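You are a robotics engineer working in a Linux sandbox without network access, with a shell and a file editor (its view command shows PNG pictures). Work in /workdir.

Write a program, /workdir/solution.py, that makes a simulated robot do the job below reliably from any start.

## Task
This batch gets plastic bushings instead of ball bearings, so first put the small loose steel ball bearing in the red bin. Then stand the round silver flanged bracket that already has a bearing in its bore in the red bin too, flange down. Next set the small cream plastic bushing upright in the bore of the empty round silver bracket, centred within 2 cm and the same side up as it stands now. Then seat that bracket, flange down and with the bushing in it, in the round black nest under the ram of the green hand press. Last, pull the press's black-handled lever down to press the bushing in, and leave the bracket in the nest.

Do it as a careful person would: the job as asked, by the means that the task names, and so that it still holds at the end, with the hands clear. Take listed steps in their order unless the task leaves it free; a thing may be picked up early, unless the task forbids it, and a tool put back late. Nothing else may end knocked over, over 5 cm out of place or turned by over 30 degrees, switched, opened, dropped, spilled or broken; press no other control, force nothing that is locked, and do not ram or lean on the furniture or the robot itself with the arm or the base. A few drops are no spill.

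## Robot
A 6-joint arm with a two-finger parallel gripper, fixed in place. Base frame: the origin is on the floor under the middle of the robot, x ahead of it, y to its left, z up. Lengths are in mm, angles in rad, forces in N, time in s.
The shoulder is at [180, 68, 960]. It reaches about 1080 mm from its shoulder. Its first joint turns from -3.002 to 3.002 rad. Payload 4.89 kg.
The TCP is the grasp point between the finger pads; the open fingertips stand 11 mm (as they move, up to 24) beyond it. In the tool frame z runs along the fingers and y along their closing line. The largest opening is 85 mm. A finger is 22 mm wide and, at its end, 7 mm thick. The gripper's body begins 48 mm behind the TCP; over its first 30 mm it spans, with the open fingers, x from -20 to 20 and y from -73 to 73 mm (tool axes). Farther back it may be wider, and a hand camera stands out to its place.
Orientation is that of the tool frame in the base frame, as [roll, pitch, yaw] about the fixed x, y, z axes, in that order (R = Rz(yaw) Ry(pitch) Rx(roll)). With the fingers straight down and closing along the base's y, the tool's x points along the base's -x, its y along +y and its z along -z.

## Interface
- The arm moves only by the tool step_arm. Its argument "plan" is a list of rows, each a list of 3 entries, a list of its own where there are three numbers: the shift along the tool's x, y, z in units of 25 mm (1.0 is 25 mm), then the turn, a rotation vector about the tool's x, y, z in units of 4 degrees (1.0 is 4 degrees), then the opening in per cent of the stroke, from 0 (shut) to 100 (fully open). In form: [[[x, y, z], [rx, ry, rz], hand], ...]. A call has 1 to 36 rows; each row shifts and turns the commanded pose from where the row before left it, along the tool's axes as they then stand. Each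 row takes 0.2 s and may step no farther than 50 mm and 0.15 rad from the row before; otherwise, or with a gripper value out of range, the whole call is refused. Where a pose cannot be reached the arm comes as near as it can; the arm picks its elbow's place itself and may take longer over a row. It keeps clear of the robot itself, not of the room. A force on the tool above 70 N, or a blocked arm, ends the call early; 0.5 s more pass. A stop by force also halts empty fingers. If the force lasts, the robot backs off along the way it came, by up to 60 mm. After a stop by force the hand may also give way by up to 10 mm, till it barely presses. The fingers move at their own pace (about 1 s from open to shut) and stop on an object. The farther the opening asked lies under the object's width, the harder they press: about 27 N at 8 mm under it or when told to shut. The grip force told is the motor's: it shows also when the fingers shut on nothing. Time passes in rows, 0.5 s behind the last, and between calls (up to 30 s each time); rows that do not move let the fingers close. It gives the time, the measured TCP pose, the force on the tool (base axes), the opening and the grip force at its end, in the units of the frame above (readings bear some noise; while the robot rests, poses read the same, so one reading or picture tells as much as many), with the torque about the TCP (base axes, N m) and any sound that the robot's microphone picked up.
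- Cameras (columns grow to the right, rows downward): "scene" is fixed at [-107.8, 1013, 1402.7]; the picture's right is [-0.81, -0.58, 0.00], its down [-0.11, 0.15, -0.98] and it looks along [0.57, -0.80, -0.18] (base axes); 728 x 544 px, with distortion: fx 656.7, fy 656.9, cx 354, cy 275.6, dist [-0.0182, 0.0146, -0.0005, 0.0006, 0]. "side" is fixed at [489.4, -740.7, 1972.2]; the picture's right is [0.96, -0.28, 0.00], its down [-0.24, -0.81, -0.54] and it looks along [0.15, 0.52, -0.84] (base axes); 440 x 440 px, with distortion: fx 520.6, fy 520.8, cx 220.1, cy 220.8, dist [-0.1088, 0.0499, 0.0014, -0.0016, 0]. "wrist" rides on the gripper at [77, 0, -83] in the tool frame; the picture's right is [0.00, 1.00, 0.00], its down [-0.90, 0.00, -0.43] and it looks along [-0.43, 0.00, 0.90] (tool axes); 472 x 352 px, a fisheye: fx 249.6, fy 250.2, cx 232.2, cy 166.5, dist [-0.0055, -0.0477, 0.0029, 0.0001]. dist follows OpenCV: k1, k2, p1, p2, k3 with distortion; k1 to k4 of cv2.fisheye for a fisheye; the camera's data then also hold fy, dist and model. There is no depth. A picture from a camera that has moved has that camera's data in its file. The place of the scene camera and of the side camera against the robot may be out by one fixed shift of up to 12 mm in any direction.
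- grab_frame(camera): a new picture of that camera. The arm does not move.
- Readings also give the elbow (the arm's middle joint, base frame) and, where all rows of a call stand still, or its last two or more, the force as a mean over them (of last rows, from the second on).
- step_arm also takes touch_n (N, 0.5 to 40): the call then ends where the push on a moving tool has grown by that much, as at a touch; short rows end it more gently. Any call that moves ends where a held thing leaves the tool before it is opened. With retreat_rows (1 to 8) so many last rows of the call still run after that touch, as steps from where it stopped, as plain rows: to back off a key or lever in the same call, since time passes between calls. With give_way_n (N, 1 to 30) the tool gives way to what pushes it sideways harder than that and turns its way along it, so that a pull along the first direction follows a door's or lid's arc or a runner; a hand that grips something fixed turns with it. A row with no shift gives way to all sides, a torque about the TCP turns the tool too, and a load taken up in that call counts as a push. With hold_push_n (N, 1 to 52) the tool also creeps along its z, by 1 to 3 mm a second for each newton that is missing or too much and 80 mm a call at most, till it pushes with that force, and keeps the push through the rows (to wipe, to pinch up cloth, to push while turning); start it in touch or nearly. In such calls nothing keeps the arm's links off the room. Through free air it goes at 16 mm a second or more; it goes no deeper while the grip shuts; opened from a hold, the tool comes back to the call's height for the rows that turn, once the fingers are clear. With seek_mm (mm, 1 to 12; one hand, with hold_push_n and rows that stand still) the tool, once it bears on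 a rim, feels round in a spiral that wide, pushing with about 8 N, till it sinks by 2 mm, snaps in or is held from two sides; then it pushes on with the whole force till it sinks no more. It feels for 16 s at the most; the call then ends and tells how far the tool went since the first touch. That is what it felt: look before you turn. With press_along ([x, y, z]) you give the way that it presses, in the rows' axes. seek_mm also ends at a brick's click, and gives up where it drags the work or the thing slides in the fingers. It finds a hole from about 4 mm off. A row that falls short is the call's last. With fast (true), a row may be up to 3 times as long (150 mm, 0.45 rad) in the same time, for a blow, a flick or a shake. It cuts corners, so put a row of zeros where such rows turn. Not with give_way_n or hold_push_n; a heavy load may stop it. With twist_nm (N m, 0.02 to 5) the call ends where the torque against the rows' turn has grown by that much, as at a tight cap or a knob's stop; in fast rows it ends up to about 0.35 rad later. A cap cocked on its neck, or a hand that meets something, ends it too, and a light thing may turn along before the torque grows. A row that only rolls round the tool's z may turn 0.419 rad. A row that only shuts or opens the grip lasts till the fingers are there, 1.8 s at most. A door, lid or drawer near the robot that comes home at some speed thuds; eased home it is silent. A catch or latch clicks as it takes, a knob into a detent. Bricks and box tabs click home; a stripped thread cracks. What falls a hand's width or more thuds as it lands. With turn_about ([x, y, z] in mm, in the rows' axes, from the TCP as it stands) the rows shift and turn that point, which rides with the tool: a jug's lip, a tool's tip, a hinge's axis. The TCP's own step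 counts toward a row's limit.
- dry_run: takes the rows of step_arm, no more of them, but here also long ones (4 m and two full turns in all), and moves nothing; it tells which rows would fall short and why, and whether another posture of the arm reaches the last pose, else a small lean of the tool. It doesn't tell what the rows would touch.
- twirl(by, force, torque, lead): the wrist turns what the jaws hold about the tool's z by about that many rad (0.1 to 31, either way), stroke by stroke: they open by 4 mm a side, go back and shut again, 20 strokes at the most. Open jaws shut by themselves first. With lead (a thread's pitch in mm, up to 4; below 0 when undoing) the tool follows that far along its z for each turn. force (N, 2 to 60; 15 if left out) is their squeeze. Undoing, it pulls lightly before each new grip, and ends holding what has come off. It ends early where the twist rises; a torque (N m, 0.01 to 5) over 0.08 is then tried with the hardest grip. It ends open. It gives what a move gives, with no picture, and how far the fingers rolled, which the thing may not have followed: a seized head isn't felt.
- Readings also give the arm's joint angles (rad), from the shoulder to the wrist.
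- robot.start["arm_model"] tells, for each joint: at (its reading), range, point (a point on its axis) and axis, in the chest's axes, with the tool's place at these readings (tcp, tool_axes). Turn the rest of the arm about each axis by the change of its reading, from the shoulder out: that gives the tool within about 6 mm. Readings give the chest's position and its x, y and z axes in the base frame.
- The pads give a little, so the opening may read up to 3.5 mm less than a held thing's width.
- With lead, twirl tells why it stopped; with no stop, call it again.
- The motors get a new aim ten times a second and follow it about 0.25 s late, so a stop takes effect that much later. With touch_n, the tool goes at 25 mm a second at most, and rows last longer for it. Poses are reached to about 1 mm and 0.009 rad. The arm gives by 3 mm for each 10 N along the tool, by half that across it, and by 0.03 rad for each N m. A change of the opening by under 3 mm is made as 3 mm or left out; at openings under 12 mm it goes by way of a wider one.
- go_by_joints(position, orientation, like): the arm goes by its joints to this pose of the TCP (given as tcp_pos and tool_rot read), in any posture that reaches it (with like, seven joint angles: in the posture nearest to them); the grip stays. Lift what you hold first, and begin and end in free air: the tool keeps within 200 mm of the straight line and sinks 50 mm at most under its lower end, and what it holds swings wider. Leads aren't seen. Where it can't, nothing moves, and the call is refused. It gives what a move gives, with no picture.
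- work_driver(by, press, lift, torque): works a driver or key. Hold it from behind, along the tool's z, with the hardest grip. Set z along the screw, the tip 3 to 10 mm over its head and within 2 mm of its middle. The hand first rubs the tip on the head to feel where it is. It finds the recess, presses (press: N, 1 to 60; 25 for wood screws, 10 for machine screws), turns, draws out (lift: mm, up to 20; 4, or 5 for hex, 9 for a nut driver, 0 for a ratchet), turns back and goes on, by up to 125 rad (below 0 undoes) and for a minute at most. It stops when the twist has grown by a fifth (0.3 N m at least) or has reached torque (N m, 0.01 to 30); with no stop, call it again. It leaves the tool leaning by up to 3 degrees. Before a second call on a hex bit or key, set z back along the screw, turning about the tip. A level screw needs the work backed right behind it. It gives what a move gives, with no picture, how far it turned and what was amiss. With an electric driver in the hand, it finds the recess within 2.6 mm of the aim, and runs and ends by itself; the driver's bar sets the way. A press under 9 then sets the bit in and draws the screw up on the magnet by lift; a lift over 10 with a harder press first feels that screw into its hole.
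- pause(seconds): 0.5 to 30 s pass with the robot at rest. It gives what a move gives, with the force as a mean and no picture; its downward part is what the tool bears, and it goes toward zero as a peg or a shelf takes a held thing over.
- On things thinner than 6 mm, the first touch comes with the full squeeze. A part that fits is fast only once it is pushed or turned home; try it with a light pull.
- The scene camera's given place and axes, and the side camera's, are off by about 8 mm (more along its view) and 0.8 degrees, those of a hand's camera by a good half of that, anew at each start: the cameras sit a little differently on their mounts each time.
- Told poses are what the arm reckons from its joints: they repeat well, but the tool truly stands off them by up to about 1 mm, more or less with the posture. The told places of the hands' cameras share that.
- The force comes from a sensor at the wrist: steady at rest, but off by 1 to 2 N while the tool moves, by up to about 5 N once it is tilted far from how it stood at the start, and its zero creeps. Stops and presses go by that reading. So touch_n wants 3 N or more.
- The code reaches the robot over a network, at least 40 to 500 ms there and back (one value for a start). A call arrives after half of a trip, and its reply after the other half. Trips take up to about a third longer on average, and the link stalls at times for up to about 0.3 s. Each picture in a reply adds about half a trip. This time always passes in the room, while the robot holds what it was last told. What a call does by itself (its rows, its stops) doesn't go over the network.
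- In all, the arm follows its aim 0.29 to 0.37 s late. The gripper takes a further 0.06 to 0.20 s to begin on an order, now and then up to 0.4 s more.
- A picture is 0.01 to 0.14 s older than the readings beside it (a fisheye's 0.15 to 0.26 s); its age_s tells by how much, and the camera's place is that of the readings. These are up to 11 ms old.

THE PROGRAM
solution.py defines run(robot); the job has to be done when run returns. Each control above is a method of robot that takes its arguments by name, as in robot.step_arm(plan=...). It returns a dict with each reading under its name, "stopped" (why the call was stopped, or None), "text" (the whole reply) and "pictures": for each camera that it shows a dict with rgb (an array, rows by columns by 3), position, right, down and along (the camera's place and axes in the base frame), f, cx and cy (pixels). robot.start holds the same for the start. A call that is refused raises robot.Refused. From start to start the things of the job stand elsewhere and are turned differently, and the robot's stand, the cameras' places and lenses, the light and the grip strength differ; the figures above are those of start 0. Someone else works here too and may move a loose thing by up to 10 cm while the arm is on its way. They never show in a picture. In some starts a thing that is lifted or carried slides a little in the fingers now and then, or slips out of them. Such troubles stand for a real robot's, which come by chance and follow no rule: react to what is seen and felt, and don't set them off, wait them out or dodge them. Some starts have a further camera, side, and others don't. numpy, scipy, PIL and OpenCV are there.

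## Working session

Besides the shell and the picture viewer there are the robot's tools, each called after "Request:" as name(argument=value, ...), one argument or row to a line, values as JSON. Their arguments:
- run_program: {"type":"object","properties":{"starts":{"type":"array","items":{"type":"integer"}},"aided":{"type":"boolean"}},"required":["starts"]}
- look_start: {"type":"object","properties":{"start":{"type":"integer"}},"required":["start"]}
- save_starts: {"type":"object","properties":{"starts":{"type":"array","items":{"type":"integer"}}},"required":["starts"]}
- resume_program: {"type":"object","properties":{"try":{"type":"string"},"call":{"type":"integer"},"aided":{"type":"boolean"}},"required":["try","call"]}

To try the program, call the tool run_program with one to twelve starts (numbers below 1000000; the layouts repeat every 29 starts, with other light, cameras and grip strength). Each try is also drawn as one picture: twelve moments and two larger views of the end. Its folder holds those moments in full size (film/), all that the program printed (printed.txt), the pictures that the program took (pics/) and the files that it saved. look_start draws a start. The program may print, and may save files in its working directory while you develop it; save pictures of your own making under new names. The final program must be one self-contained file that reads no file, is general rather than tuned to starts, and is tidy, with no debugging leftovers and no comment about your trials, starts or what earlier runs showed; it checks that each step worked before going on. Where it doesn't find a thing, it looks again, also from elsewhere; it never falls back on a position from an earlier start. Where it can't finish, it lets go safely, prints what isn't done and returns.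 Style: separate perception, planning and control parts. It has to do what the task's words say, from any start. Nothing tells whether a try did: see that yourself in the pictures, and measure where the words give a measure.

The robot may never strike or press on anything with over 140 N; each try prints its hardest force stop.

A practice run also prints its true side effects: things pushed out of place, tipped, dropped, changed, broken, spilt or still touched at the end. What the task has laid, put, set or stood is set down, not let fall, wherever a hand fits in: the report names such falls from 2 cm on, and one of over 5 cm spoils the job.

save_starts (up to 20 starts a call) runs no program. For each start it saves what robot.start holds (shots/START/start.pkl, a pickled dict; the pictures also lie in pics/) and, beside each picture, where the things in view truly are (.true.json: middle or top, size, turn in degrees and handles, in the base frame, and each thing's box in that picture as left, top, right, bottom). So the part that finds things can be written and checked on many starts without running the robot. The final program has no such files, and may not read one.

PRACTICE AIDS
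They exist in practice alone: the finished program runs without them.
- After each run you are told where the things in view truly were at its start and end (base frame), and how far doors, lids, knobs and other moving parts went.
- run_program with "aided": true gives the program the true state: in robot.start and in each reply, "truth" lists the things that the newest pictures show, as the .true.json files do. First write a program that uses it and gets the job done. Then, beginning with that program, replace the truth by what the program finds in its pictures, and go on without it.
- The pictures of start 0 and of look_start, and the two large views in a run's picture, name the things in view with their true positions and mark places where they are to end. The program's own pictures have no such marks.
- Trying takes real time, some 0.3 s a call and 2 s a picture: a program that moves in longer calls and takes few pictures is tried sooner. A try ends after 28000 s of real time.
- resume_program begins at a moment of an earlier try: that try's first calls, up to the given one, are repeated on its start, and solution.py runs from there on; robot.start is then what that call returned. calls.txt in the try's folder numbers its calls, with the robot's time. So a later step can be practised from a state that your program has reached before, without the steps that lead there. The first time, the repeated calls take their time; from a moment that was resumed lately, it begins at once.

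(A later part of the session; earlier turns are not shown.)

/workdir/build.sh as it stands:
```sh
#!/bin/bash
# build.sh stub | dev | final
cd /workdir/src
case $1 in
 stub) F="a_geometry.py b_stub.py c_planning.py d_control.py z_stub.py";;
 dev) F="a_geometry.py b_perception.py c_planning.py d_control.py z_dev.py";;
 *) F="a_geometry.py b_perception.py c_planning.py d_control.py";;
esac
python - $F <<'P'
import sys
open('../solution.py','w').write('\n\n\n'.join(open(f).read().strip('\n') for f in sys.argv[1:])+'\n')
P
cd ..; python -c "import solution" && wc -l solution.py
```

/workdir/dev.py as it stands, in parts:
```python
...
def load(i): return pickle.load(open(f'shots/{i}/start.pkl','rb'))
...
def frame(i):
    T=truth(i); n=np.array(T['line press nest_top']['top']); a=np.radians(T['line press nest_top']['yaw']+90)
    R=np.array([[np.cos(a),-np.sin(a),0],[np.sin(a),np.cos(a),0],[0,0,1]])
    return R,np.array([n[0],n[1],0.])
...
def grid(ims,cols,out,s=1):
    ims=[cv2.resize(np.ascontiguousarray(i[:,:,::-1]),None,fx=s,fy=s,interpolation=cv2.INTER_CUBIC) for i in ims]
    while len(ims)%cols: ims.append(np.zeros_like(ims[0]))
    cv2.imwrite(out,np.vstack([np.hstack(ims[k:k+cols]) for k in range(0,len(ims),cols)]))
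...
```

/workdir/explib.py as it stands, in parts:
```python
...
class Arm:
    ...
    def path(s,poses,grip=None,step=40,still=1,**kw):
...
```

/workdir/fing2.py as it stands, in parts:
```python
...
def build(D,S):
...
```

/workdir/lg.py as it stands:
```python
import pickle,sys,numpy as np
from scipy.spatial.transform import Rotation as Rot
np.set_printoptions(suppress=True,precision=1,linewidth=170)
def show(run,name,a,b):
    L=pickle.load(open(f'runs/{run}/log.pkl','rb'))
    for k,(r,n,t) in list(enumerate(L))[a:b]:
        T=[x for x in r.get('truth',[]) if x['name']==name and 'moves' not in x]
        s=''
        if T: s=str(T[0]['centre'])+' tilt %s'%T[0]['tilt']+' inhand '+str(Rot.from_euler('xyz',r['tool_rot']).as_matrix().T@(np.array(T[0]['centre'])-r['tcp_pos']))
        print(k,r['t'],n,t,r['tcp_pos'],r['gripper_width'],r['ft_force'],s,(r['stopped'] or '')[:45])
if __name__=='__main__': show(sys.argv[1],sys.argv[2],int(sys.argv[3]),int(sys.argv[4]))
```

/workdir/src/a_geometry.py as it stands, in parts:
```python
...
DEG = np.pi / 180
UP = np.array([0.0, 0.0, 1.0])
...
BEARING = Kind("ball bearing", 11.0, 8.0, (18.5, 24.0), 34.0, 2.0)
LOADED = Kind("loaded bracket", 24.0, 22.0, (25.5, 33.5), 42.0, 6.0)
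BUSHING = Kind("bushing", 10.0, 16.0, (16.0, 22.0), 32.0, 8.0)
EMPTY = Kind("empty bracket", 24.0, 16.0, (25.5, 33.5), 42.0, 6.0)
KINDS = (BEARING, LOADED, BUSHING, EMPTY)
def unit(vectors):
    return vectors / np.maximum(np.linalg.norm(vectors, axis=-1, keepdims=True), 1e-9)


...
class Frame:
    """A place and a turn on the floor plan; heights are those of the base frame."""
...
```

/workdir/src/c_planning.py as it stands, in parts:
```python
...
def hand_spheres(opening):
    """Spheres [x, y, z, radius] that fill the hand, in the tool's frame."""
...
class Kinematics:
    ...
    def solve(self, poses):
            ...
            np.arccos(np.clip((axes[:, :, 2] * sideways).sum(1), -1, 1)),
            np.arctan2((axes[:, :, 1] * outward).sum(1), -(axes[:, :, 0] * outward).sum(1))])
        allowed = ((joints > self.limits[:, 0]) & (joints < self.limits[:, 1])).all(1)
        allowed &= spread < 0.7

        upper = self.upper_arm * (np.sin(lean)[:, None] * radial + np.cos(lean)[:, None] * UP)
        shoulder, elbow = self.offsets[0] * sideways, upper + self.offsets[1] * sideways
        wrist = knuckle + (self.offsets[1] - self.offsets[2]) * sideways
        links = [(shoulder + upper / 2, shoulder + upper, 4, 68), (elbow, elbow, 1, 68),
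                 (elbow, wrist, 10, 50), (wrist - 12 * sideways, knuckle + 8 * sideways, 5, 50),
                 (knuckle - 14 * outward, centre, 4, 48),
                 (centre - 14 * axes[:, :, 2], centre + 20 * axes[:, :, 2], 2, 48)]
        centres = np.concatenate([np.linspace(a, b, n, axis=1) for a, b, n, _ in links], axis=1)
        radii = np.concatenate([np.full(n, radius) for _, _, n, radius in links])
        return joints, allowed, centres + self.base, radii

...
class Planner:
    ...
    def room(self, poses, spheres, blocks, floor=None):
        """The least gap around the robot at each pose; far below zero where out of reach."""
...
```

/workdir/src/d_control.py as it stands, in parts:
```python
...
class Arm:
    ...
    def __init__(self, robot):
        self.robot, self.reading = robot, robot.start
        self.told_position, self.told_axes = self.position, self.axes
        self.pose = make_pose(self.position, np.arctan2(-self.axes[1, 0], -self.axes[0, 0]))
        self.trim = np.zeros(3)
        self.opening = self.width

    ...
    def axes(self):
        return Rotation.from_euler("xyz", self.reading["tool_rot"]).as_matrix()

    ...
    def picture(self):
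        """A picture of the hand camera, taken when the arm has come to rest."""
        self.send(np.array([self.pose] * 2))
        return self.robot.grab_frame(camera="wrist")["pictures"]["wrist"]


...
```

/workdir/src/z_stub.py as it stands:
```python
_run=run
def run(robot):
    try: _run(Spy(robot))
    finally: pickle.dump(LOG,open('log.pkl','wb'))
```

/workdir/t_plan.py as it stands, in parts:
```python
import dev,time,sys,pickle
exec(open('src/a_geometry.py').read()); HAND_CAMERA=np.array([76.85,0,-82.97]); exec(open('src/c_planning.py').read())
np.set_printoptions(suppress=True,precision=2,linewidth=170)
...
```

```bash
cd /workdir; python - <<'E'
s=open('src/c_planning.py').read()
a=s.index("        links = [(shoulder"); b=s.index("        centres = np.concatenate([np.linspace(a, b, n")
s=s[:a]+'''        links = [(shoulder + upper / 2, shoulder + upper, 4, 72), (elbow, elbow, 1, 72),
                 (elbow, wrist + 22 * unit(wrist - elbow), 10, 61),
                 (wrist - 12 * sideways, knuckle + 12 * sideways, 5, 54),
                 (knuckle - 16 * outward, centre + 4 * outward, 4, 53),
                 (centre - 18 * axes[:, :, 2], centre + 20 * axes[:, :, 2], 2, 53)]
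'''+s[b:]
open('src/c_planning.py','w').write(s)
E
python t_plan.py | tail -29 | sed 's/ w[0-9]*//g'; python lg.py 010_start15 "bearing bracket" 108 128 | cut -c1-170;  python lg.py 010_start25 "bearing bracket" 110 130 | cut -c1-170
```

```text
0 (h-25 t0 g15) (h-4 t0 g18) (h-33 t0 g34) (h11 t0 g12) (h7 t0 g40) (h-17 t0 g60) (h-17 t45 g23) (h0 t45 g7) lever 70 70 1 g23 3s
1 (h-7 t0 g42) (h19 t0 g18) (h58 t-22 g22) (h109 t-22 g14) (h1 t8 g60) (h0 t8 g22) (h0 t45 g23) (h0 t45 g7) lever 65 85 1 g26 2s
2 (h-23 t0 g58) (h36 t0 g18) (h-7 t8 g20) (h50 t8 g15) (h4 t0 g24) (h-6 t0 g60) (h-6 t45 g23) (h0 t45 g7) lever 70 70 1 g23 2s
3 (h-20 t0 g60) (h4 t0 g27) (h-83 t8 g23) (h-9 t8 g7) (h1 t8 g49) (h-50 t8 g24) (h-20 t45 g23) (h0 t45 g7) lever 70 70 1 g23 3s
4 (h-26 t0 g15) (h-27 t0 g18) (h-28 t0 g18) (h-42 t0 g12) (h-1 t15 g37) (h-25 t15 g21) (h-25 t45 g15) (h0 t45 g7) lever 65 85 1 g26 3s
5 (h-80 t0 g15) (h-57 t0 g18) (h3 t-22 g20) (h122 t-22 g14) (h4 t0 g60) (h42 t0 g16) (h-39 t45 g17) (h0 t45 g7) lever 65 85 1 g26 3s
6 (h-31 t0 g26) (h-15 t0 g18) (h-56 t30 g7) (h29 t30 g10) (h-30 t0 g16) (h-24 t0 g60) (h-24 t45 g23) (h0 t45 g7) lever 60 85 1 g26 2s
7 (h-15 t0 g42) (h-13 t0 g24) (h-30 t0 g60) (h-13 t0 g15) (h-78 t8 g12) (h-43 t8 g26) (h-21 t45 g23) (h0 t45 g7) lever 70 70 1 g23 3s
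8 (h-20 t0 g34) (h-12 t0 g14) (h-24 t15 g57) (h-42 t15 g16) (h-27 t0 g60) (h-11 t0 g60) (h-11 t45 g23) (h0 t45 g7) lever 70 70 1 g23 2s
9 (h-15 t0 g34) (h-9 t0 g27) (h53 t-22 g60) (h-9 t-22 g9) (h-19 t0 g36) (h-16 t0 g21) (h-16 t45 g23) (h0 t45 g7) lever 70 70 1 g23 3s
10 (h-66 t0 g15) (h-18 t0 g35) (h-83 t0 g14) (h-78 t0 g7) (h75 t0 g16) (h-28 t0 g60) (h-28 t45 g23) (h0 t45 g7) lever 70 70 1 g23 3s
11 (h-24 t8 g25) (h2 t8 g17) (h75 t-22 g15) (h137 t-22 g14) (h-6 t0 g40) (h-2 t0 g60) (h-2 t45 g23) (h0 t45 g7) lever 60 85 1 g26 2s
12 (h0 t0 g37) (h-16 t0 g18) (h-91 t15 g14) (h-47 t15 g15) (h5 t0 g60) (h-58 t0 g14) (h-73 t45 g15) (h0 t45 g7) lever 70 70 1 g23 2s
13 (h-26 t8 g15) (h-13 t8 g27) (h-22 t0 g43) (h-73 t0 g7) (h1 t0 g22) (h-8 t0 g48) (h-8 t45 g23) (h0 t45 g7) lever 70 70 1 g23 3s
14 (h-26 t0 g15) (h6 t0 g24) (h58 t-15 g26) (h-8 t-15 g13) (h-18 t0 g14) (h-17 t0 g60) (h-17 t45 g23) (h0 t45 g7) lever 70 70 1 g23 3s
15 (h-128 t8 g13) (h-110 t8 g20) (h-71 t0 g60) (h-49 t0 g7) (h-72 t0 g24) (h-77 t0 g60) (h-77 t45 g23) (h0 t45 g7) lever 75 90 1 g21 4s
16 (h-25 t0 g25) (h-42 t0 g18) (h-90 t-8 g13) (h137 t-8 g12) (h-12 t0 g60) (h-15 t0 g33) (h-15 t45 g23) (h0 t45 g7) lever 60 85 1 g26 3s
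17 (h-90 t0 g6) (h4 t0 g24) (h86 t-22 g16) (h-130 t-22 g14) (h9 t8 g25) (h-22 t8 g60) (h-22 t45 g23) (h0 t45 g7) lever 70 70 1 g23 2s
18 (h-5 t8 g52) (h-90 t8 g13) (h25 t-22 g19) (h90 t-22 g14) (h3 t0 g60) (h-13 t0 g60) (h-13 t45 g23) (h0 t45 g7) lever 65 85 1 g26 3s
19 (h-17 t-15 g60) (h-180 t-15 g24) (h-49 t22 g14) (h-15 t22 g9) (h0 t15 g60) (h-13 t15 g43) (h-13 t45 g23) (h0 t45 g7) lever 65 85 1 g26 2s
20 (h-25 t0 g15) (h-17 t0 g18) (h-16 t0 g36) (h-62 t0 g15) (h-47 t0 g40) (h0 t0 g15) (h-6 t45 g19) (h0 t45 g7) lever 70 70 1 g23 2s
21 (h-75 t15 g7) (h-68 t15 g22) (h-17 t0 g27) (h-9 t0 g7) (h7 t0 g60) (h-24 t0 g34) (h-24 t45 g23) (h0 t45 g7) lever 70 70 1 g23 3s
22 (h-18 t15 g49) (h0 t15 g18) (h-7 t0 g40) (h15 t0 g12) (h-25 t0 g60) (h-23 t0 g60) (h-23 t45 g23) (h0 t45 g7) lever 70 70 1 g23 3s
23 (h-29 t0 g40) (h-4 t0 g35) (h-47 t8 g17) (h-35 t8 g7) (h-26 t8 g15) (h-21 t8 g32) (h-21 t45 g23) (h0 t45 g7) lever 70 70 1 g23 3s
24 (h-57 t0 g18) (h-12 t0 g27) (h-19 t0 g50) (h-56 t0 g7) (h5 t0 g60) (h2 t0 g60) (h2 t45 g23) (h0 t45 g7) lever 70 70 1 g23 3s
25 TROUBLE the hand has no room to take the ball bearing 0s
26 (h-15 t0 g27) (h-4 t0 g35) (h-17 t0 g59) (h-65 t0 g7) (h-3 t0 g49) (h-8 t0 g60) (h-8 t45 g23) (h0 t45 g7) lever 70 70 1 g23 3s
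27 (h-7 t22 g35) (h-75 t22 g16) (h-11 t15 g35) (h-45 t15 g7) (h0 t0 g60) (h-12 t0 g60) (h-12 t45 g23) (h0 t45 g7) lever 65 85 1 g26 2s
28 (h20 t0 g16) (h29 t0 g18) (h49 t-22 g20) (h-150 t-22 g14) (h-2 t0 g60) (h-9 t0 g24) (h-9 t45 g23) (h0 t45 g7) lever 65 85 1 g26 2s
108 290.6 6 24.0 [568.3, 685.9, 1113.7] 26.6 [-2.8, 12.2, 32.8] [383.0, 793.0, 806.0] tilt 5 inhand [ 213.6 -276.2 -136.3] 
109 296.9 27 None [370.9, 882.9, 1333.6] 26.3 [-4.9, 7.4, 10.5] [383.0, 793.0, 808.0] tilt 0 inhand [530.   31.6 -51.1] 
110 299.3 1 None [370.9, 882.9, 1333.6] 56.5 [-0.4, 6.6, 2.4] [383.0, 793.0, 808.0] tilt 0 inhand [530.   31.  -51.3] 
111 302.4 11 None [335.7, 818.2, 1332.4] 56.5 [-0.4, 7.2, 2.4] [383.0, 793.0, 808.0] tilt 0 inhand [525.1  37.6  27. ] 
112 310.1 32 None [440.5, 734.6, 914.5] 56.5 [0.4, 0.2, 1.2] [383.0, 793.0, 808.0] tilt 0 inhand [-51.8  -0.7 124. ] 
113 311.4 2 None [440.7, 734.5, 914.6] 56.5 [0.6, 0.2, 1.4] [383.0, 793.0, 808.0] tilt 0 inhand [-52.   -0.6 124.1] 
110 271.7 6 24.0 [533.5, -435.8, 1112.8] 27.5 [-5.9, -5.1, 33.3] [738.0, -380.0, 806.0] tilt 5 inhand [ 250.4 -265.5  -76.5] 
111 278.1 28 None [810.7, -435.2, 1332.4] 26.8 [-4.2, -4.6, 7.2] [738.0, -380.0, 808.0] tilt 0 inhand [513.7  33.6 135.5] 
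112 280.4 1 None [810.7, -435.2, 1332.4] 56.3 [-4.0, -0.9, -1.0] [738.0, -380.0, 808.0] tilt 0 inhand [513.6  33.6 135.5] 
113 283.3 11 None [793.4, -367.9, 1358.5] 56.3 [-3.5, -0.7, -1.1] [738.0, -380.0, 808.0] tilt 0 inhand [509.8  36.2 212.2] 
114 290.2 29 None [659.1, -378.6, 914.8] 56.3 [-0.7, 0.4, -0.2] [738.0, -380.0, 808.0] tilt 0 inhand [-48.5  -1.2 123.6] 
115 291.4 2 None [659.2, -378.6, 914.9] 56.3 [-1.0, 0.0, -0.1] [738.0, -380.0, 808.0] tilt 0 inhand [-48.4  -1.2 123.7] 
```

```bash
cd /workdir; python lg.py 010_start15 "bearing bracket" 82 97 | cut -c1-170;  python lg.py 010_start25 "bearing bracket" 84 99 | cut -c1-170; python lg.py 010_start5 "loaded bearing bracket" 36 46 | cut -c1-170; python lg.py 010_start5 "drive coupling" 68 80 | cut -c1-170
```

```text
82 210.1 10 7.0 [250.9, 622.4, 780.8] 41.8 [0.1, 4.0, 1.3] [256.0, 631.0, 758.0] tilt 0 inhand [ 9.   0.2 23.2] 
83 212.2 1 None [250.7, 622.5, 780.9] 28.8 [0.0, 3.7, 1.6] [256.0, 631.0, 758.0] tilt 0 inhand [ 9.1 -0.  23.3] 
84 214.3 6 None [250.8, 622.6, 794.8] 28.8 [-0.5, 3.2, 0.9] [256.0, 631.0, 772.0] tilt 0 inhand [ 9.1  0.  23.1] 
85 215.7 2 None [250.8, 622.6, 794.8] 28.8 [-0.6, 3.3, 0.9] [256.0, 631.0, 772.0] tilt 0 inhand [ 9.1  0.  23.1] 
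86 221.2 20 None [477.5, 695.9, 852.0] 28.8 [-1.3, 0.0, 1.2] [471.0, 703.0, 829.0] tilt 0 inhand [ 9.5 -0.4 23. ] 
87 222.5 2 None [477.4, 696.0, 852.0] 28.8 [-1.2, -0.3, 0.9] [471.0, 703.0, 829.0] tilt 0 inhand [ 9.6 -0.4 22.9] 
88 229.7 29 7.0 [389.4, 784.2, 845.3] 28.8 [-0.7, -0.8, 1.0] [383.0, 791.0, 822.0] tilt 0 inhand [10.  -0.3 23. ] 
89 231.0 2 None [388.5, 784.9, 845.2] 28.8 [-0.6, -0.7, 1.2] [382.0, 792.0, 822.0] tilt 0 inhand [ 9.7 -0.4 23.2] 
90 232.3 2 None [388.9, 785.8, 845.0] 28.8 [-0.6, -0.6, 1.2] [382.0, 793.0, 822.0] tilt 0 inhand [ 9.3 -0.2 23.3] 
91 233.6 2 None [389.0, 785.8, 845.0] 28.8 [-0.6, -0.6, 1.3] [382.0, 792.0, 822.0] tilt 0 inhand [ 9.7  0.6 22.8] 
92 237.8 14 4.0 [390.0, 785.6, 830.9] 28.8 [-1.1, 0.8, 4.1] [383.0, 792.0, 808.0] tilt 0 inhand [ 9.6  0.4 22.9] 
93 239.3 1 None [389.7, 785.5, 829.0] 42.1 [-1.1, 0.7, 1.7] [383.0, 792.0, 808.0] tilt 0 inhand [ 8.3  0.1 21.4] 
94 247.5 36 None [477.7, 697.1, 853.8] 42.1 [-0.9, -0.6, 1.1] [383.0, 792.0, 808.0] tilt 0 inhand [-62.    0.1 127.4] 
95 248.8 2 None [477.6, 697.1, 853.8] 42.1 [-0.8, -0.4, 1.3] [383.0, 792.0, 808.0] tilt 0 inhand [-61.9   0.1 127.4] 
96 251.4 6 None [421.2, 752.2, 882.5] 42.1 [-0.9, -0.2, 0.7] [383.0, 792.0, 808.0] tilt 0 inhand [-10.6  -1.2  92.1] 
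84 200.2 10 7.0 [758.1, -18.7, 780.6] 42.5 [-1.0, -1.2, -2.1] [767.0, -20.0, 758.0] tilt 0 inhand [ 9.7  0.2 22.3] 
85 201.7 1 None [758.2, -18.6, 780.8] 28.8 [-1.1, -0.5, -2.0] [767.0, -20.0, 758.0] tilt 0 inhand [ 9.9  0.1 22.4] 
86 203.7 6 None [758.1, -18.9, 794.6] 28.8 [-1.1, -0.3, -2.7] [767.0, -20.0, 772.0] tilt 0 inhand [ 9.7  0.4 22.3] 
87 204.8 2 None [758.1, -18.9, 794.5] 28.8 [-1.1, -0.2, -2.6] [767.0, -20.0, 772.0] tilt 0 inhand [ 9.6  0.4 22.2] 
88 210.0 22 None [606.2, -379.9, 852.7] 28.4 [-0.7, -0.2, -2.8] [614.0, -380.0, 826.0] tilt 1 inhand [13.4 -0.1 24.4] 
89 211.2 2 None [606.2, -379.8, 852.7] 28.4 [-0.8, -0.1, -2.9] [614.0, -380.0, 826.0] tilt 1 inhand [13.4 -0.2 24.4] 
90 217.8 29 7.0 [731.5, -379.9, 844.9] 28.4 [-1.0, -0.6, -2.4] [739.0, -380.0, 818.0] tilt 1 inhand [13.7 -0.1 24.3] 
91 218.9 2 None [731.4, -379.9, 844.9] 28.4 [-1.1, -0.9, -2.6] [739.0, -380.0, 819.0] tilt 1 inhand [12.9 -0.1 23.7] 
92 220.0 2 None [731.4, -379.9, 844.9] 28.4 [-0.9, -0.7, -2.5] [739.0, -380.0, 819.0] tilt 1 inhand [12.9 -0.1 23.7] 
93 221.1 2 None [731.4, -379.9, 844.9] 28.4 [-1.1, -1.0, -2.6] [739.0, -380.0, 819.0] tilt 1 inhand [12.9 -0.1 23.7] 
94 224.2 14 4.0 [730.3, -379.8, 834.8] 28.4 [-0.1, -0.5, -0.8] [739.0, -380.0, 808.0] tilt 0 inhand [12.8 -0.2 25.1] stopped in row 12: the force on the tool chan
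95 225.8 1 None [730.3, -379.8, 834.9] 42.5 [-0.5, -0.6, -1.7] [739.0, -380.0, 808.0] tilt 0 inhand [12.9 -0.2 25.2] 
96 233.3 34 None [606.4, -379.8, 852.5] 42.5 [-1.0, -0.1, -1.9] [739.0, -380.0, 808.0] tilt 0 inhand [-62.1  -0.2 125.3] 
97 234.4 2 None [606.4, -379.8, 852.5] 42.5 [-0.5, -0.3, -1.8] [739.0, -380.0, 808.0] tilt 0 inhand [-62.1  -0.2 125.3] 
98 236.5 6 None [684.3, -379.6, 882.0] 42.5 [-1.0, -0.2, -2.1] [739.0, -380.0, 808.0] tilt 0 inhand [-10.3  -0.2  91.4] 
36 91.9 14 None [753.5, -226.1, 850.4] 34.0 [-0.1, 0.8, 0.5] [726.0, -226.0, 758.0] tilt 0 inhand [27.7 -0.  92.3] 
37 93.2 2 None [753.5, -226.1, 850.4] 34.0 [0.0, 0.4, 0.8] [726.0, -226.0, 758.0] tilt 0 inhand [27.7 -0.  92.3] 
38 95.2 1 None [753.5, -226.1, 850.4] 42.0 [0.3, 0.6, 0.9] [726.0, -226.0, 758.0] tilt 0 inhand [27.7 -0.  92.3] 
39 98.3 11 None [727.5, -227.3, 815.2] 42.0 [1.4, 1.2, 0.1] [726.0, -226.0, 758.0] tilt 0 inhand [-19.5   0.6  53.8] 
40 99.5 2 None [727.5, -227.2, 815.2] 42.0 [1.4, 1.2, 0.3] [726.0, -226.0, 758.0] tilt 0 inhand [-19.6   0.5  53.8] 
41 101.2 2 None [727.5, -227.2, 815.2] 42.0 [1.4, 1.2, 0.3] [726.0, -226.0, 758.0] tilt 0 inhand [-19.6   0.5  53.8] 
42 104.0 10 7.0 [727.5, -227.1, 781.2] 42.0 [0.9, 1.3, 0.1] [726.0, -226.0, 758.0] tilt 0 inhand [-6.9  0.4 22.2] 
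43 105.5 1 None [727.5, -227.1, 781.4] 30.8 [0.8, 1.0, 1.1] [726.0, -226.0, 758.0] tilt 0 inhand [-7.   0.4 22.4] 
44 107.2 6 None [727.5, -227.2, 795.7] 21.6 [1.6, 0.6, 1.2] [726.0, -226.0, 758.0] tilt 0 inhand [-12.3   0.4  35.7] stopped in row 6: the held thing left the too
45 109.0 1 None [727.6, -227.3, 795.8] 42.0 [1.0, 0.8, -0.4] [726.0, -226.0, 758.0] tilt 0 inhand [-12.2   0.4  35.8] 
68 169.1 5 None [755.5, 151.7, 815.7] 31.6 [-0.1, 0.2, 0.6] [757.0, 152.0, 758.0] tilt 0 inhand [-1.7  0.1 57.7] 
69 170.4 2 None [755.6, 151.7, 815.7] 31.6 [0.4, 0.2, 0.1] [757.0, 152.0, 758.0] tilt 0 inhand [-1.6  0.2 57.7] 
70 172.0 2 None [755.6, 151.7, 815.7] 31.6 [0.5, 0.0, 0.5] [757.0, 152.0, 758.0] tilt 0 inhand [-1.6  0.2 57.7] 
71 174.9 10 7.0 [756.0, 152.0, 781.4] 31.6 [0.1, 0.7, 0.9] [757.0, 152.0, 758.0] tilt 0 inhand [-1.1 -0.1 23.4] 
72 176.6 1 None [756.0, 152.0, 781.4] 20.0 [0.4, 0.5, 0.8] [757.0, 152.0, 758.0] tilt 0 inhand [-1.1 -0.1 23.4] 
73 178.6 6 None [755.5, 151.5, 795.4] 20.0 [0.4, 0.5, -0.2] [757.0, 152.0, 772.0] tilt 0 inhand [-1.6  0.4 23.4] 
74 179.9 2 None [755.5, 151.5, 795.3] 20.0 [0.6, 0.0, -0.2] [757.0, 152.0, 772.0] tilt 0 inhand [-1.6  0.4 23.3] 
75 182.6 16 None [821.4, 87.8, 813.2] 0.0 [0.3, 0.7, 0.2] [781.0, 129.0, 758.0] tilt 0 inhand [51.3 26.2 55.3] stopped in row 7: the held thing left the too
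76 184.3 1 None [821.2, 87.8, 813.0] 32.0 [-0.2, 0.6, 0.5] [781.0, 129.0, 758.0] tilt 0 inhand [51.1 26.3 55.1] 
77 185.6 2 None [821.2, 87.8, 813.0] 32.0 [0.2, 0.3, 0.0] [781.0, 129.0, 758.0] tilt 0 inhand [51.1 26.3 55.1] 
78 188.1 6 None [808.2, 128.9, 850.4] 32.0 [0.5, 0.4, -0.2] [781.0, 129.0, 758.0] tilt 0 inhand [27.4 -0.1 92.3] 
79 189.3 2 None [808.2, 128.9, 850.5] 32.0 [0.6, 0.1, -0.2] [781.0, 129.0, 758.0] tilt 0 inhand [27.4 -0.1 92.4] 
```

```bash
cd /workdir
cat > src/b_perception.py <<'E'
# ======================================================================================
# Perception
# ======================================================================================

HAND_CAMERA = np.array([76.85, 0.0, -82.97])
HAND_CAMERA_AXES = np.array([[0.0, 1.0, 0.0], [-0.9027, 0.0, -0.4304], [-0.4304, 0.0, 0.9027]])
MOUNT_SCATTER = np.array([4.0, 4.0, 4.0, 0.35 * DEG, 0.35 * DEG, 0.35 * DEG])

# Stretches of the outline of one fully open finger as the hand camera sees it, in the tool's frame.
FINGER_OUTLINE = np.array([
    [[-9.7, 42.1, -24.0], [-9.7, 42.1, 4.0]],
    [[-6.0, 42.2, 9.5], [5.0, 42.1, 9.6]],
    [[7.4, 55.3, -3.9], [7.4, 55.4, -22.1]],
    [[12.2, 72.9, -44.6], [12.2, 71.1, -59.0]],
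    [[11.3, 64.8, -35.4], [11.3, 68.2, -34.4]],
    [[16.8, 38.7, -56.7], [16.7, 32.9, -63.5]],
    [[9.8, 9.8, -48.7], [9.8, 16.1, -48.7]],
    [[9.7, 2.4, -50.1], [9.7, 7.9, -48.7]],
    [[12.4, 51.7, -29.0], [12.5, 54.5, -31.5]]])


class Camera:
    """The hand's fisheye at one place. The mount is its shift and turn from where it is told to be."""

    def __init__(self, picture, position, axes, mount):
        self.focal = np.array([picture["f"], picture["fy"]])
        self.centre = np.array([picture["cx"], picture["cy"]])
        self.distortion = np.array(picture["dist"], float)
        self.position = position + mount[:3] @ axes
        self.axes = Rotation.from_rotvec(mount[3:]).as_matrix().T @ axes

    def bend(self, angles):
        return angles * np.polyval([*self.distortion[::-1], 1.0], angles ** 2)

    def project(self, points):
        local = (points - self.position) @ self.axes.T
        angles = np.arctan2(np.linalg.norm(local[..., :2], axis=-1), local[..., 2])
        radii = self.bend(np.minimum(angles, 1.3))
        return self.centre + self.focal * unit(local[..., :2]) * radii[..., None]

    def rays(self, pixels):
        offsets = (pixels - self.centre) / self.focal
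        table = np.linspace(0, 1.3, 400)
        angles = np.interp(np.linalg.norm(offsets, axis=-1), self.bend(table), table)[..., None]
        return np.concatenate([unit(offsets) * np.sin(angles), np.cos(angles)], -1) @ self.axes


class View(Camera):
    """A picture of the hand camera, with the parts of it that show the room."""

    def __init__(self, picture, mount, own_spheres):
        axes = np.array([picture["right"], picture["down"], picture["along"]], float)
        super().__init__(picture, np.array(picture["position"], float), axes, mount)
        logs = np.log(cv2.GaussianBlur(picture["rgb"].astype(np.float32), (0, 0), 0.7) + 12)
        red, green, blue = np.moveaxis(logs, 2, 0)
        self.light = logs.mean(2)
        self.redness = red - np.maximum(green, blue)
        self.greenness = green - (red + blue) / 2
        self.yellowness = np.minimum(red, green) - blue

        rows, columns = np.indices(self.light.shape)
        reach = np.linalg.norm((np.dstack([columns, rows]) - self.centre) / self.focal, axis=2)
        self.clear = (reach < 0.93).astype(np.uint8)
        ahead = (own_spheres[:, :3] - self.position) @ self.axes[2] - own_spheres[:, 3]
        for *centre, radius in own_spheres[ahead > 5]:
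            size = self.focal[0] * (radius + 1) / np.linalg.norm(centre - self.position)
            pixel = np.round(self.project(np.array(centre))).astype(int)
            cv2.circle(self.clear, tuple(pixel.tolist()), int(size + 1), 0, -1)

    def sample(self, image, points):
        """The image's values at a grid of points, and where the view of them is clear."""
        pixels = self.project(points).astype(np.float32)
        values = cv2.remap(image, pixels, None, cv2.INTER_CUBIC, borderMode=cv2.BORDER_REPLICATE)
        return values, cv2.remap(self.clear, pixels, None, cv2.INTER_NEAREST) > 0


def level_grid(middle, half_size, step):
    """Points on a level square; rows run along y and columns along x."""
    steps = np.arange(-int(half_size / step), int(half_size / step) + 1) * step
    return middle + np.dstack([*np.meshgrid(steps, steps), np.zeros((len(steps),) * 2)])


def fit_edges(sights, guess, scatter, reaches):
    """Adjust a model till its edges lie on those in pictures.

    Each sight is an image and a function that gives, for the model's numbers, pixels on its
    edges and pixels a little to the brighter side of them. Returns the numbers and the share of
    the edges that were met.
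    """
    numbers = guess
    for reach in reaches:
        found = []
        for image, edges_of in sights:
            pixels, beside = edges_of(numbers)
            normals = unit(beside - pixels)
            steps = np.arange(-reach - 1, reach + 1.01, 0.25)
            lines = (pixels[:, None] + steps[:, None] * normals[:, None]).astype(np.float32)
            profiles = cv2.remap(image, lines, None, cv2.INTER_CUBIC, borderValue=np.nan)
            rises = np.nan_to_num(profiles[:, 4:] - profiles[:, :-4])
            weights = np.maximum(rises - 0.7 * rises.max(1, keepdims=True), 1e-9)
            offsets = (weights * steps[2:-2]).sum(1) / weights.sum(1)
            strength = np.clip(rises.max(1) / 0.04, 0, 1) * (np.abs(offsets) < reach)
            found.append((edges_of, pixels + offsets[:, None] * normals, normals, strength))

        def misses(numbers, found=found):
            return np.concatenate([((edges_of(numbers)[0] - targets) * normals).sum(1)
                                   for edges_of, targets, normals, _ in found])

        strengths = np.concatenate([strength for *_, strength in found])
        numbers = least_squares(
            lambda numbers: np.append(strengths * misses(numbers) / 0.3,
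                                      (numbers - guess) / scatter),
            numbers, x_scale=scatter, loss="soft_l1").x
    return numbers, np.mean(strengths * (np.abs(misses(numbers)) < 1.2))


def find_mount(pictures):
    """How the hand camera truly sits, from the outline of the open fingers in its pictures."""
    mean = np.mean([picture["rgb"] for picture in pictures], axis=(0, 3)).astype(np.float32)
    image = cv2.GaussianBlur(np.log(mean + 25), (0, 0), 0.8)
    points = np.linspace(FINGER_OUTLINE[:, 0], FINGER_OUTLINE[:, 1], 6, axis=1).reshape(-1, 3)
    onward = 0.3 * np.repeat(unit(FINGER_OUTLINE[:, 1] - FINGER_OUTLINE[:, 0]), 6, axis=0)
    mirror = np.array([1, -1, 1])
    points, onward = np.vstack([points, points * mirror]), np.vstack([onward, -onward * mirror])

    def outline(mount, shifts=0.0):
        camera = Camera(pictures[0], HAND_CAMERA, HAND_CAMERA_AXES, mount)
        pixels = camera.project(points - shifts)
        along = unit(camera.project(points + onward - shifts) - pixels)
        return pixels, pixels + along[..., ::-1] * [1, -1]

    fine = np.arange(-9, 9.1, 0.75)
    shifts = np.array(list(product(fine, fine, fine[::2])))
    sides = outline(np.zeros(6), (shifts @ HAND_CAMERA_AXES)[:, None])
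    dark, bright = (cv2.remap(image, (side - (sides[1] - sides[0]) / 2).astype(np.float32), None,
                              cv2.INTER_LINEAR, borderMode=cv2.BORDER_REPLICATE) for side in sides)
    shift = shifts[np.argmax(np.clip(bright - dark, -0.06, 0.06).sum(1))]
    return fit_edges([(image, outline)], np.append(shift, np.zeros(3)), MOUNT_SCATTER,
                     (4, 2.5, 1.5, 1.5))
E
cat > pd.py <<'E'
import glob,pickle,sys,os,time,dev
for f in ('a_geometry','b_perception','c_planning'): exec(compile(open(f'src/{f}.py').read(),f,'exec'))
np.set_printoptions(suppress=True,precision=2,linewidth=170)
NAMES=dict(zip(KINDS,('ball bearing','loaded bearing bracket','drive coupling','bearing bracket')))
RUNS=sorted(os.path.dirname(f)[5:] for f in glob.glob('runs/*/p05.pkl'))
_c={}
def shots(run):
    if run not in _c:
        S=[pickle.load(open(f,'rb')) for f in sorted(glob.glob(f'runs/{run}/p[0-9]*.pkl'))]
        op=[s['pic'] for s in S[:6] if s['width']>84]; m,q=find_mount(op)
        for s in S: s['mount']=m; s['q']=q; s['run']=run
        _c[run]=S
    return _c[run]
def view(s):
    sp=hand_spheres(s['width']); sp[:,:3]=sp[:,:3]@s['axes'].T+s['position']; return View(s['pic'],s['mount'],sp)
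def foot(s,k):
    t=s['truth'].get(NAMES[k]); return None if t is None else np.array([*t['centre'][:2],t['foot_top_z'][0]],float)
def tpress(s): n=s['truth']['line press nest_top']; return Frame(*n['top'][:2],(n['yaw']+90)*DEG)
def tbin(s): b=s['truth']['red reject bin']; return Frame(*b['centre'][:2],b['yaw']*DEG)
def crop(s,P,half=32,size=150):
    v=view(s); uv=v.project(P); r=half*v.focal[0]/np.linalg.norm(P-v.position)
    M=np.array([[2*r/size,0,uv[0]-r],[0,2*r/size,uv[1]-r]]); return dev.gam(cv2.warpAffine(s['pic']['rgb'],M,(size,size),flags=cv2.INTER_CUBIC|cv2.WARP_INVERSE_MAP),.8)
E
python - <<'E'
from pd import *
for i in (1,6,19,29,8,11):
    m,q=find_mount([dev.pk(f'007_start{i}','c%02d'%k) for k in (0,7,6,12,15)]); x=np.load(f'cal_{i}.npy'); print(np.r_[m[:3],m[3:]/DEG]-x,round(q,2))
ims=[]
for r in RUNS:
    S=shots(r); print(r,S[0]['mount'][:3],S[0]['mount'][3:]/DEG,round(S[0]['q'],2))
    for pre in ('close ','hover '):
        for k in KINDS:
            s=[s for s in S if s['tag']==pre+k.label]
            ims.append(crop(s[0],foot(s[0],k)+8*UP) if s else np.zeros((150,150,3),np.uint8))
    for t in ('bore','fitted'):
        s=[s for s in S if s['tag']==t]; ims.append(crop(s[0],foot(s[0],EMPTY)+8*UP) if s else np.zeros((150,150,3),np.uint8))
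dev.grid(ims,10,'v/a.png')
E
```

```text
[-0.49 -0.94  0.31 -0.22  0.11  0.02] 0.97
[-0.18 -0.26 -0.21 -0.2   0.04  0.06] 0.98
[-0.63 -0.09  0.06  0.    0.14  0.02] 0.97
[-0.61  0.86 -0.22  0.01  0.08 -0.05] 0.96
[-0.5   0.19  0.22  0.12  0.07 -0.06] 0.98
[ 0.03  0.06  0.   -0.01  0.02 -0.03] 0.97
008_start0 [ 1.15  1.79 -0.54] [ 0.45 -0.22 -0.06] 0.95
009_start1 [ 5.59 -0.01 -0.08] [-0.33  0.06 -0.21] 0.91
010_start15 [ 0.95  1.6  -6.99] [ 0.16 -0.34 -0.11] 0.99
010_start16 [-0.63 -0.52  4.64] [-0.1   0.31  0.09] 0.96
010_start19 [ 0.52 -0.17 -6.06] [ 0.11  0.87 -0.08] 0.96
010_start23 [ 3.53  2.42 -1.85] [0.17 0.08 0.15] 0.98
010_start25 [-4.95 -1.84  6.99] [-0.25  0.65 -0.01] 0.93
010_start5 [-1.94  6.07 -5.9 ] [-0.11 -0.19 -0.53] 0.98
```

View /workdir/v/a.png

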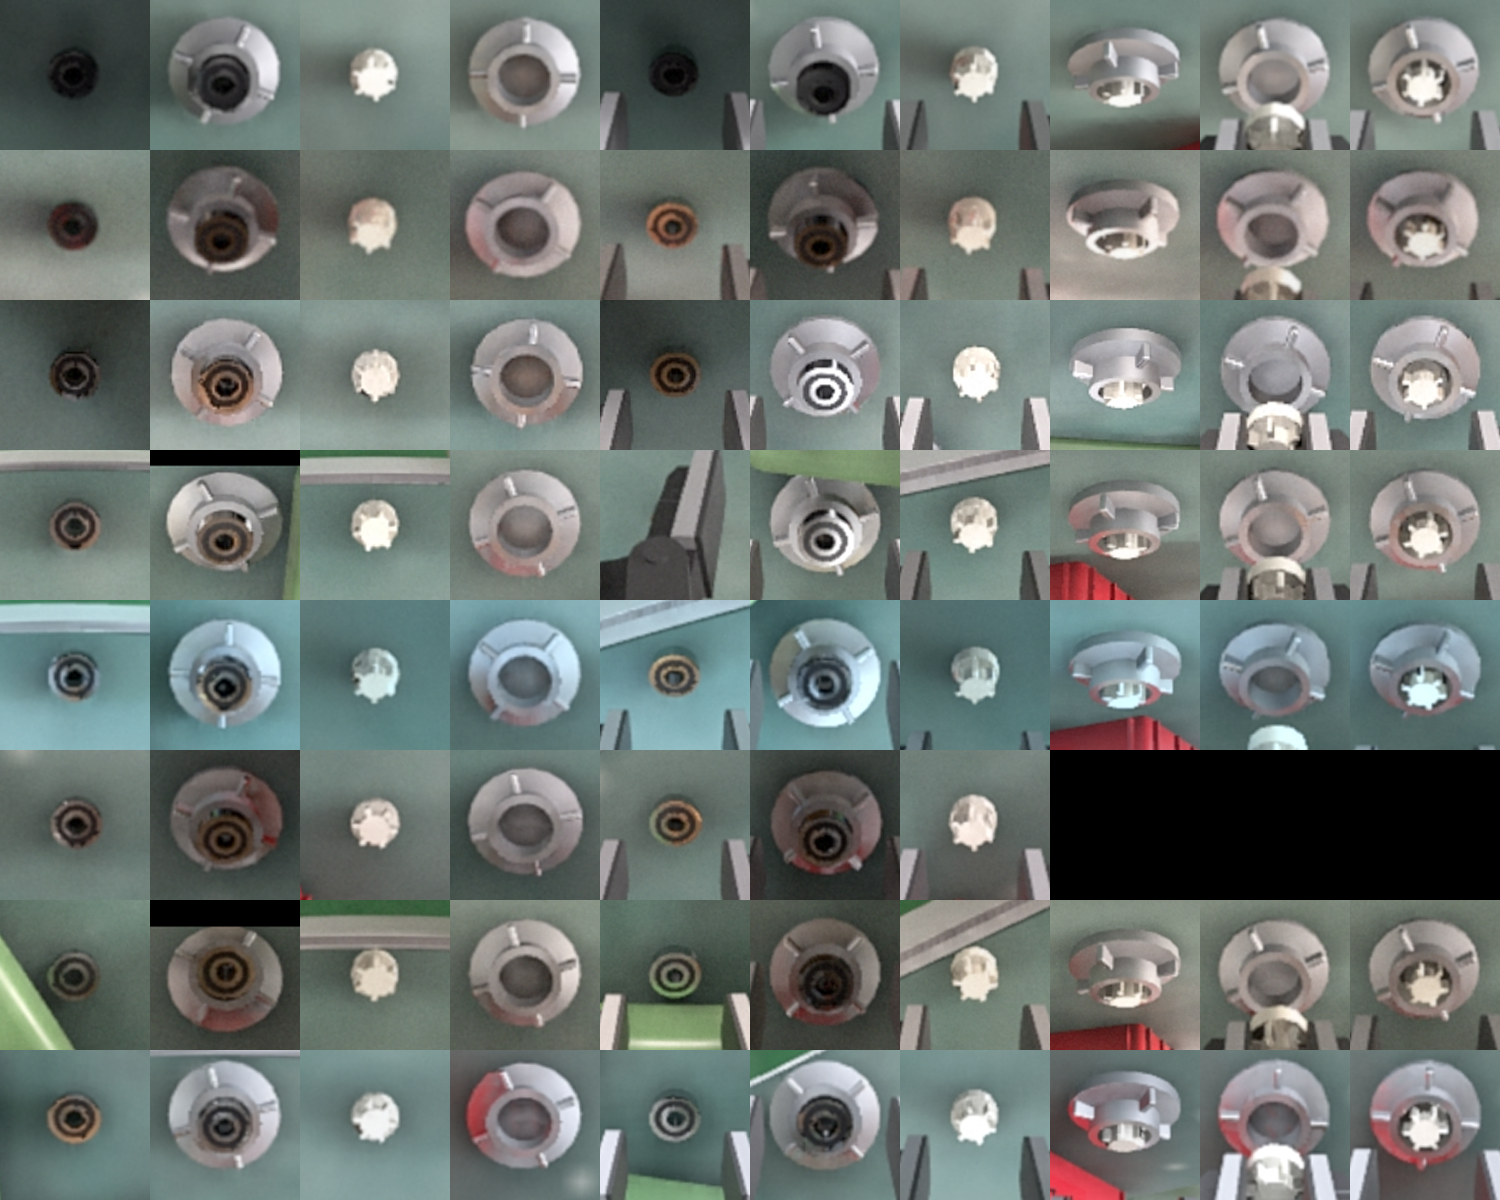

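```bash
cd /workdir; cat >> src/b_perception.py <<'E'


class RoundMarks:
    """Measures, for every place on a patch of a level surface, how well round marks fit there."""

    def __init__(self, view, middle, reach):
        self.view = view
        self.step = max(0.4 * np.linalg.norm(middle - view.position) / view.focal[0], 0.4)
        self.step = max(self.step, reach / 130)
        self.grid = level_grid(middle, reach + 30, self.step)
        self.toward = np.arctan2(*(view.position - middle)[1::-1])
        self.layers = {}

    def layer(self, height):
        """The picture laid on a level: its light, its edges by direction, and where it is clear."""
        if height not in self.layers:
            view, edges, power = self.view, 0.0, 0.0
            for image in (1.5 * view.greenness, view.light):
                values, clear = view.sample(image, self.grid + height * UP)
                slope_y, slope_x = np.gradient(values, self.step)
                edges = edges + (slope_x + 1j * slope_y) ** 2
                power = power + slope_x ** 2 + slope_y ** 2
            size = np.sqrt(power) + 1e-6
            noise = 2.5 * np.median(size[clear]) + 0.004 if clear.any() else 1.0
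            self.layers[height] = values, clear * edges / (size * (size + noise)), clear
        return self.layers[height]

    def ring(self, radius, width, side=0):
        """Weights on a ring, on its near (1) or far (-1) side or all round, and their bearings."""
        offsets = level_grid(np.zeros(3), radius + 3 * width + self.step, self.step)
        angles = np.arctan2(offsets[..., 1], offsets[..., 0])
        weights = np.exp(-0.5 * ((np.linalg.norm(offsets, axis=2) - radius) / width) ** 2)
        weights *= np.clip(1 + 3 * side * np.cos(angles - self.toward), 0, 2)
        return weights / weights.sum(), angles

    @staticmethod
    def spread(image, weights):
        return cv2.filter2D(image.astype(np.float32), -1, weights.astype(np.float32))

    def edge(self, radius, height, side=0):
        """Near 1 where a circular edge lies around the place, near 0 elsewhere."""
        _, edges, clear = self.layer(height)
        weights, angles = self.ring(radius, max(0.5, 0.7 * self.step), side)
        fit = (self.spread(edges.real, weights * np.cos(2 * angles))
               + self.spread(edges.imag, weights * np.sin(2 * angles)))
        return fit / np.maximum(self.spread(clear, weights), 0.6)

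    def tone(self, radius, height, width=1.5):
        """The mean light on a ring around the place."""
        light, _, clear = self.layer(height)
        weights, _ = self.ring(radius, width)
        return (self.spread((light - light.mean()) * clear, weights)
                / np.maximum(self.spread(clear, weights), 0.02) + light.mean())
E
cat > t_rings.py <<'E'
from pd import *
for k in KINDS:
    acc={}; rs=np.arange(2,27.1,1) if k.radius>20 else np.arange(2,13.1,.5)
    for r in RUNS:
        for s in shots(r):
            if s['tag'] in('close '+k.label,'hover '+k.label) and not(s['tag']=='hover empty bracket') and np.linalg.norm(foot(s,k)[:2]-s['position'][:2])<70:
                M=RoundMarks(view(s),foot(s,k),2); c=len(M.grid)//2
                for z in {BEARING:(0,8),BUSHING:(0,4,16),EMPTY:(0,4,16),LOADED:(0,4,16,22)}[k]:
                    for side in(1,-1): acc.setdefault((z,side),[]).append([M.edge(x,z,side)[c,c] for x in rs])
    print(k.label.ljust(9)[:9],' '.join('%4.1f'%x for x in rs))
    for key in acc: print('%3d %2d   '%key,' '.join('%4d'%(100*x) for x in np.mean(acc[key],0)))
E
python t_rings.py
```

```text
ball bear  2.0  2.5  3.0  3.5  4.0  4.5  5.0  5.5  6.0  6.5  7.0  7.5  8.0  8.5  9.0  9.5 10.0 10.5 11.0 11.5 12.0 12.5 13.0
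  0  1      18   22   27   33   37   38   40   42   43   45   46   45   44   44   45   47   48   47   43   35   26   19   15
  0 -1     -13  -11   -6    0    3    6    9   13   17   22   26   31   35   39   41   43   43   44   45   46   46   45   41
  8  1      39   49   53   49   43   41   44   49   52   52   52   55   59   60   57   53   52   54   55   50   42   33   26
  8 -1      17   27   38   49   54   54   51   51   52   54   54   52   51   54   56   57   55   54   52   48   39   28   16
loaded br  2.0  3.0  4.0  5.0  6.0  7.0  8.0  9.0 10.0 11.0 12.0 13.0 14.0 15.0 16.0 17.0 18.0 19.0 20.0 21.0 22.0 23.0 24.0 25.0 26.0 27.0
  0  1      13   19   21   22   25   30   31   26   20   24   29   20   10    7    6    4    0   -2   -2    3   18   38   45   37   27   21
  0 -1      -1   -5   -7   -9   -6   -4   -1    4    8   12   15   16   18   19   20   20   16   11    7    7    9   14   23   32   33   28
  4  1      18   18   19   23   30   34   35   34   28   23   28   27   18   11    6    3    0   -3   -3   -1   10   35   50   42   29   22
  4 -1      -3   -5   -8   -7   -2    0    5   10   15   17   23   27   24   24   26   22   15   11    9    8   12   22   36   38   25   12
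 16  1      18   22   33   43   41   42   35   38   49   48   33   21   32   31   15    5    2    0    0    1   10   21   30   33   29   26
 16 -1      -1    1    7   20   35   40   44   46   45   42   42   39   33   27   14    6   10   18   25   26   20   12    7    5    4    4
 22  1      24   35   32   39   50   47   52   46   41   43   39   31   26   28   21   11    6    4    4    7   11   16   21   25   26   23
 22 -1      16   36   55   52   49   53   49   50   51   47   34   23   18   12   11   15   19   19   16   11    7    5    4    3    2    1
bushing    2.0  2.5  3.0  3.5  4.0  4.5  5.0  5.5  6.0  6.5  7.0  7.5  8.0  8.5  9.0  9.5 10.0 10.5 11.0 11.5 12.0 12.5 13.0
  0  1       1   -2   -4   -4    0    3    6    8    8    7    7   10   19   33   48   59   63   59   50   40   33   28   24
  0 -1      -4   -3   -2   -1   -1   -1    0    0    0    0    1    3    6   10   15   22   29   34   36   34   31   26   22
  4  1       8    8    7    5    5    4    4    3    3    2    4    7   10   17   27   40   52   60   61   54   44   35   28
  4 -1      -2   -3   -4   -5   -4   -2    0    1    3    5    7    9   13   18   24   31   36   37   36   33   28   23   18
 16  1       0    0    1    4    9   16   22   23   19   11    4    1    2    6   11   15   16   17   17   18   20   21   21
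 16 -1       2    3    4    6    9   14   22   29   33   33   31   29   28   27   25   23   19   14   10    7    6    5    4
empty bra  2.0  3.0  4.0  5.0  6.0  7.0  8.0  9.0 10.0 11.0 12.0 13.0 14.0 15.0 16.0 17.0 18.0 19.0 20.0 21.0 22.0 23.0 24.0 25.0 26.0 27.0
  0  1       5   10   14   17   26   37   40   31   31   37   29   22   22   12    1   -2   -3   -3   -1    3   23   47   55   44   30   22
  0 -1     -11   -8   -3    0    7   12   15   17   16   19   29   34   26   21   24   26   17    7    5    2    1    5   20   39   44   33
  4  1       5    8   14   17   18   27   42   44   34   36   37   26   23   18    4   -2   -3   -4   -3    0   16   46   60   47   29   23
  4 -1      -4    0    3    8   15   18   19   17   17   31   37   29   25   30   29   17    9    7    2   -1    2   21   44   47   31   15
 16  1       0    6   17   22   19   15   16   26   49   65   44   24   34   29   15    6   -2   -4   -3    1   13   31   48   48   35   26
 16 -1       6   11   18   23   22   23   25   23   29   48   47   24   19   24   11   -2    0   14   31   39   32   19   11    9    8    7
```

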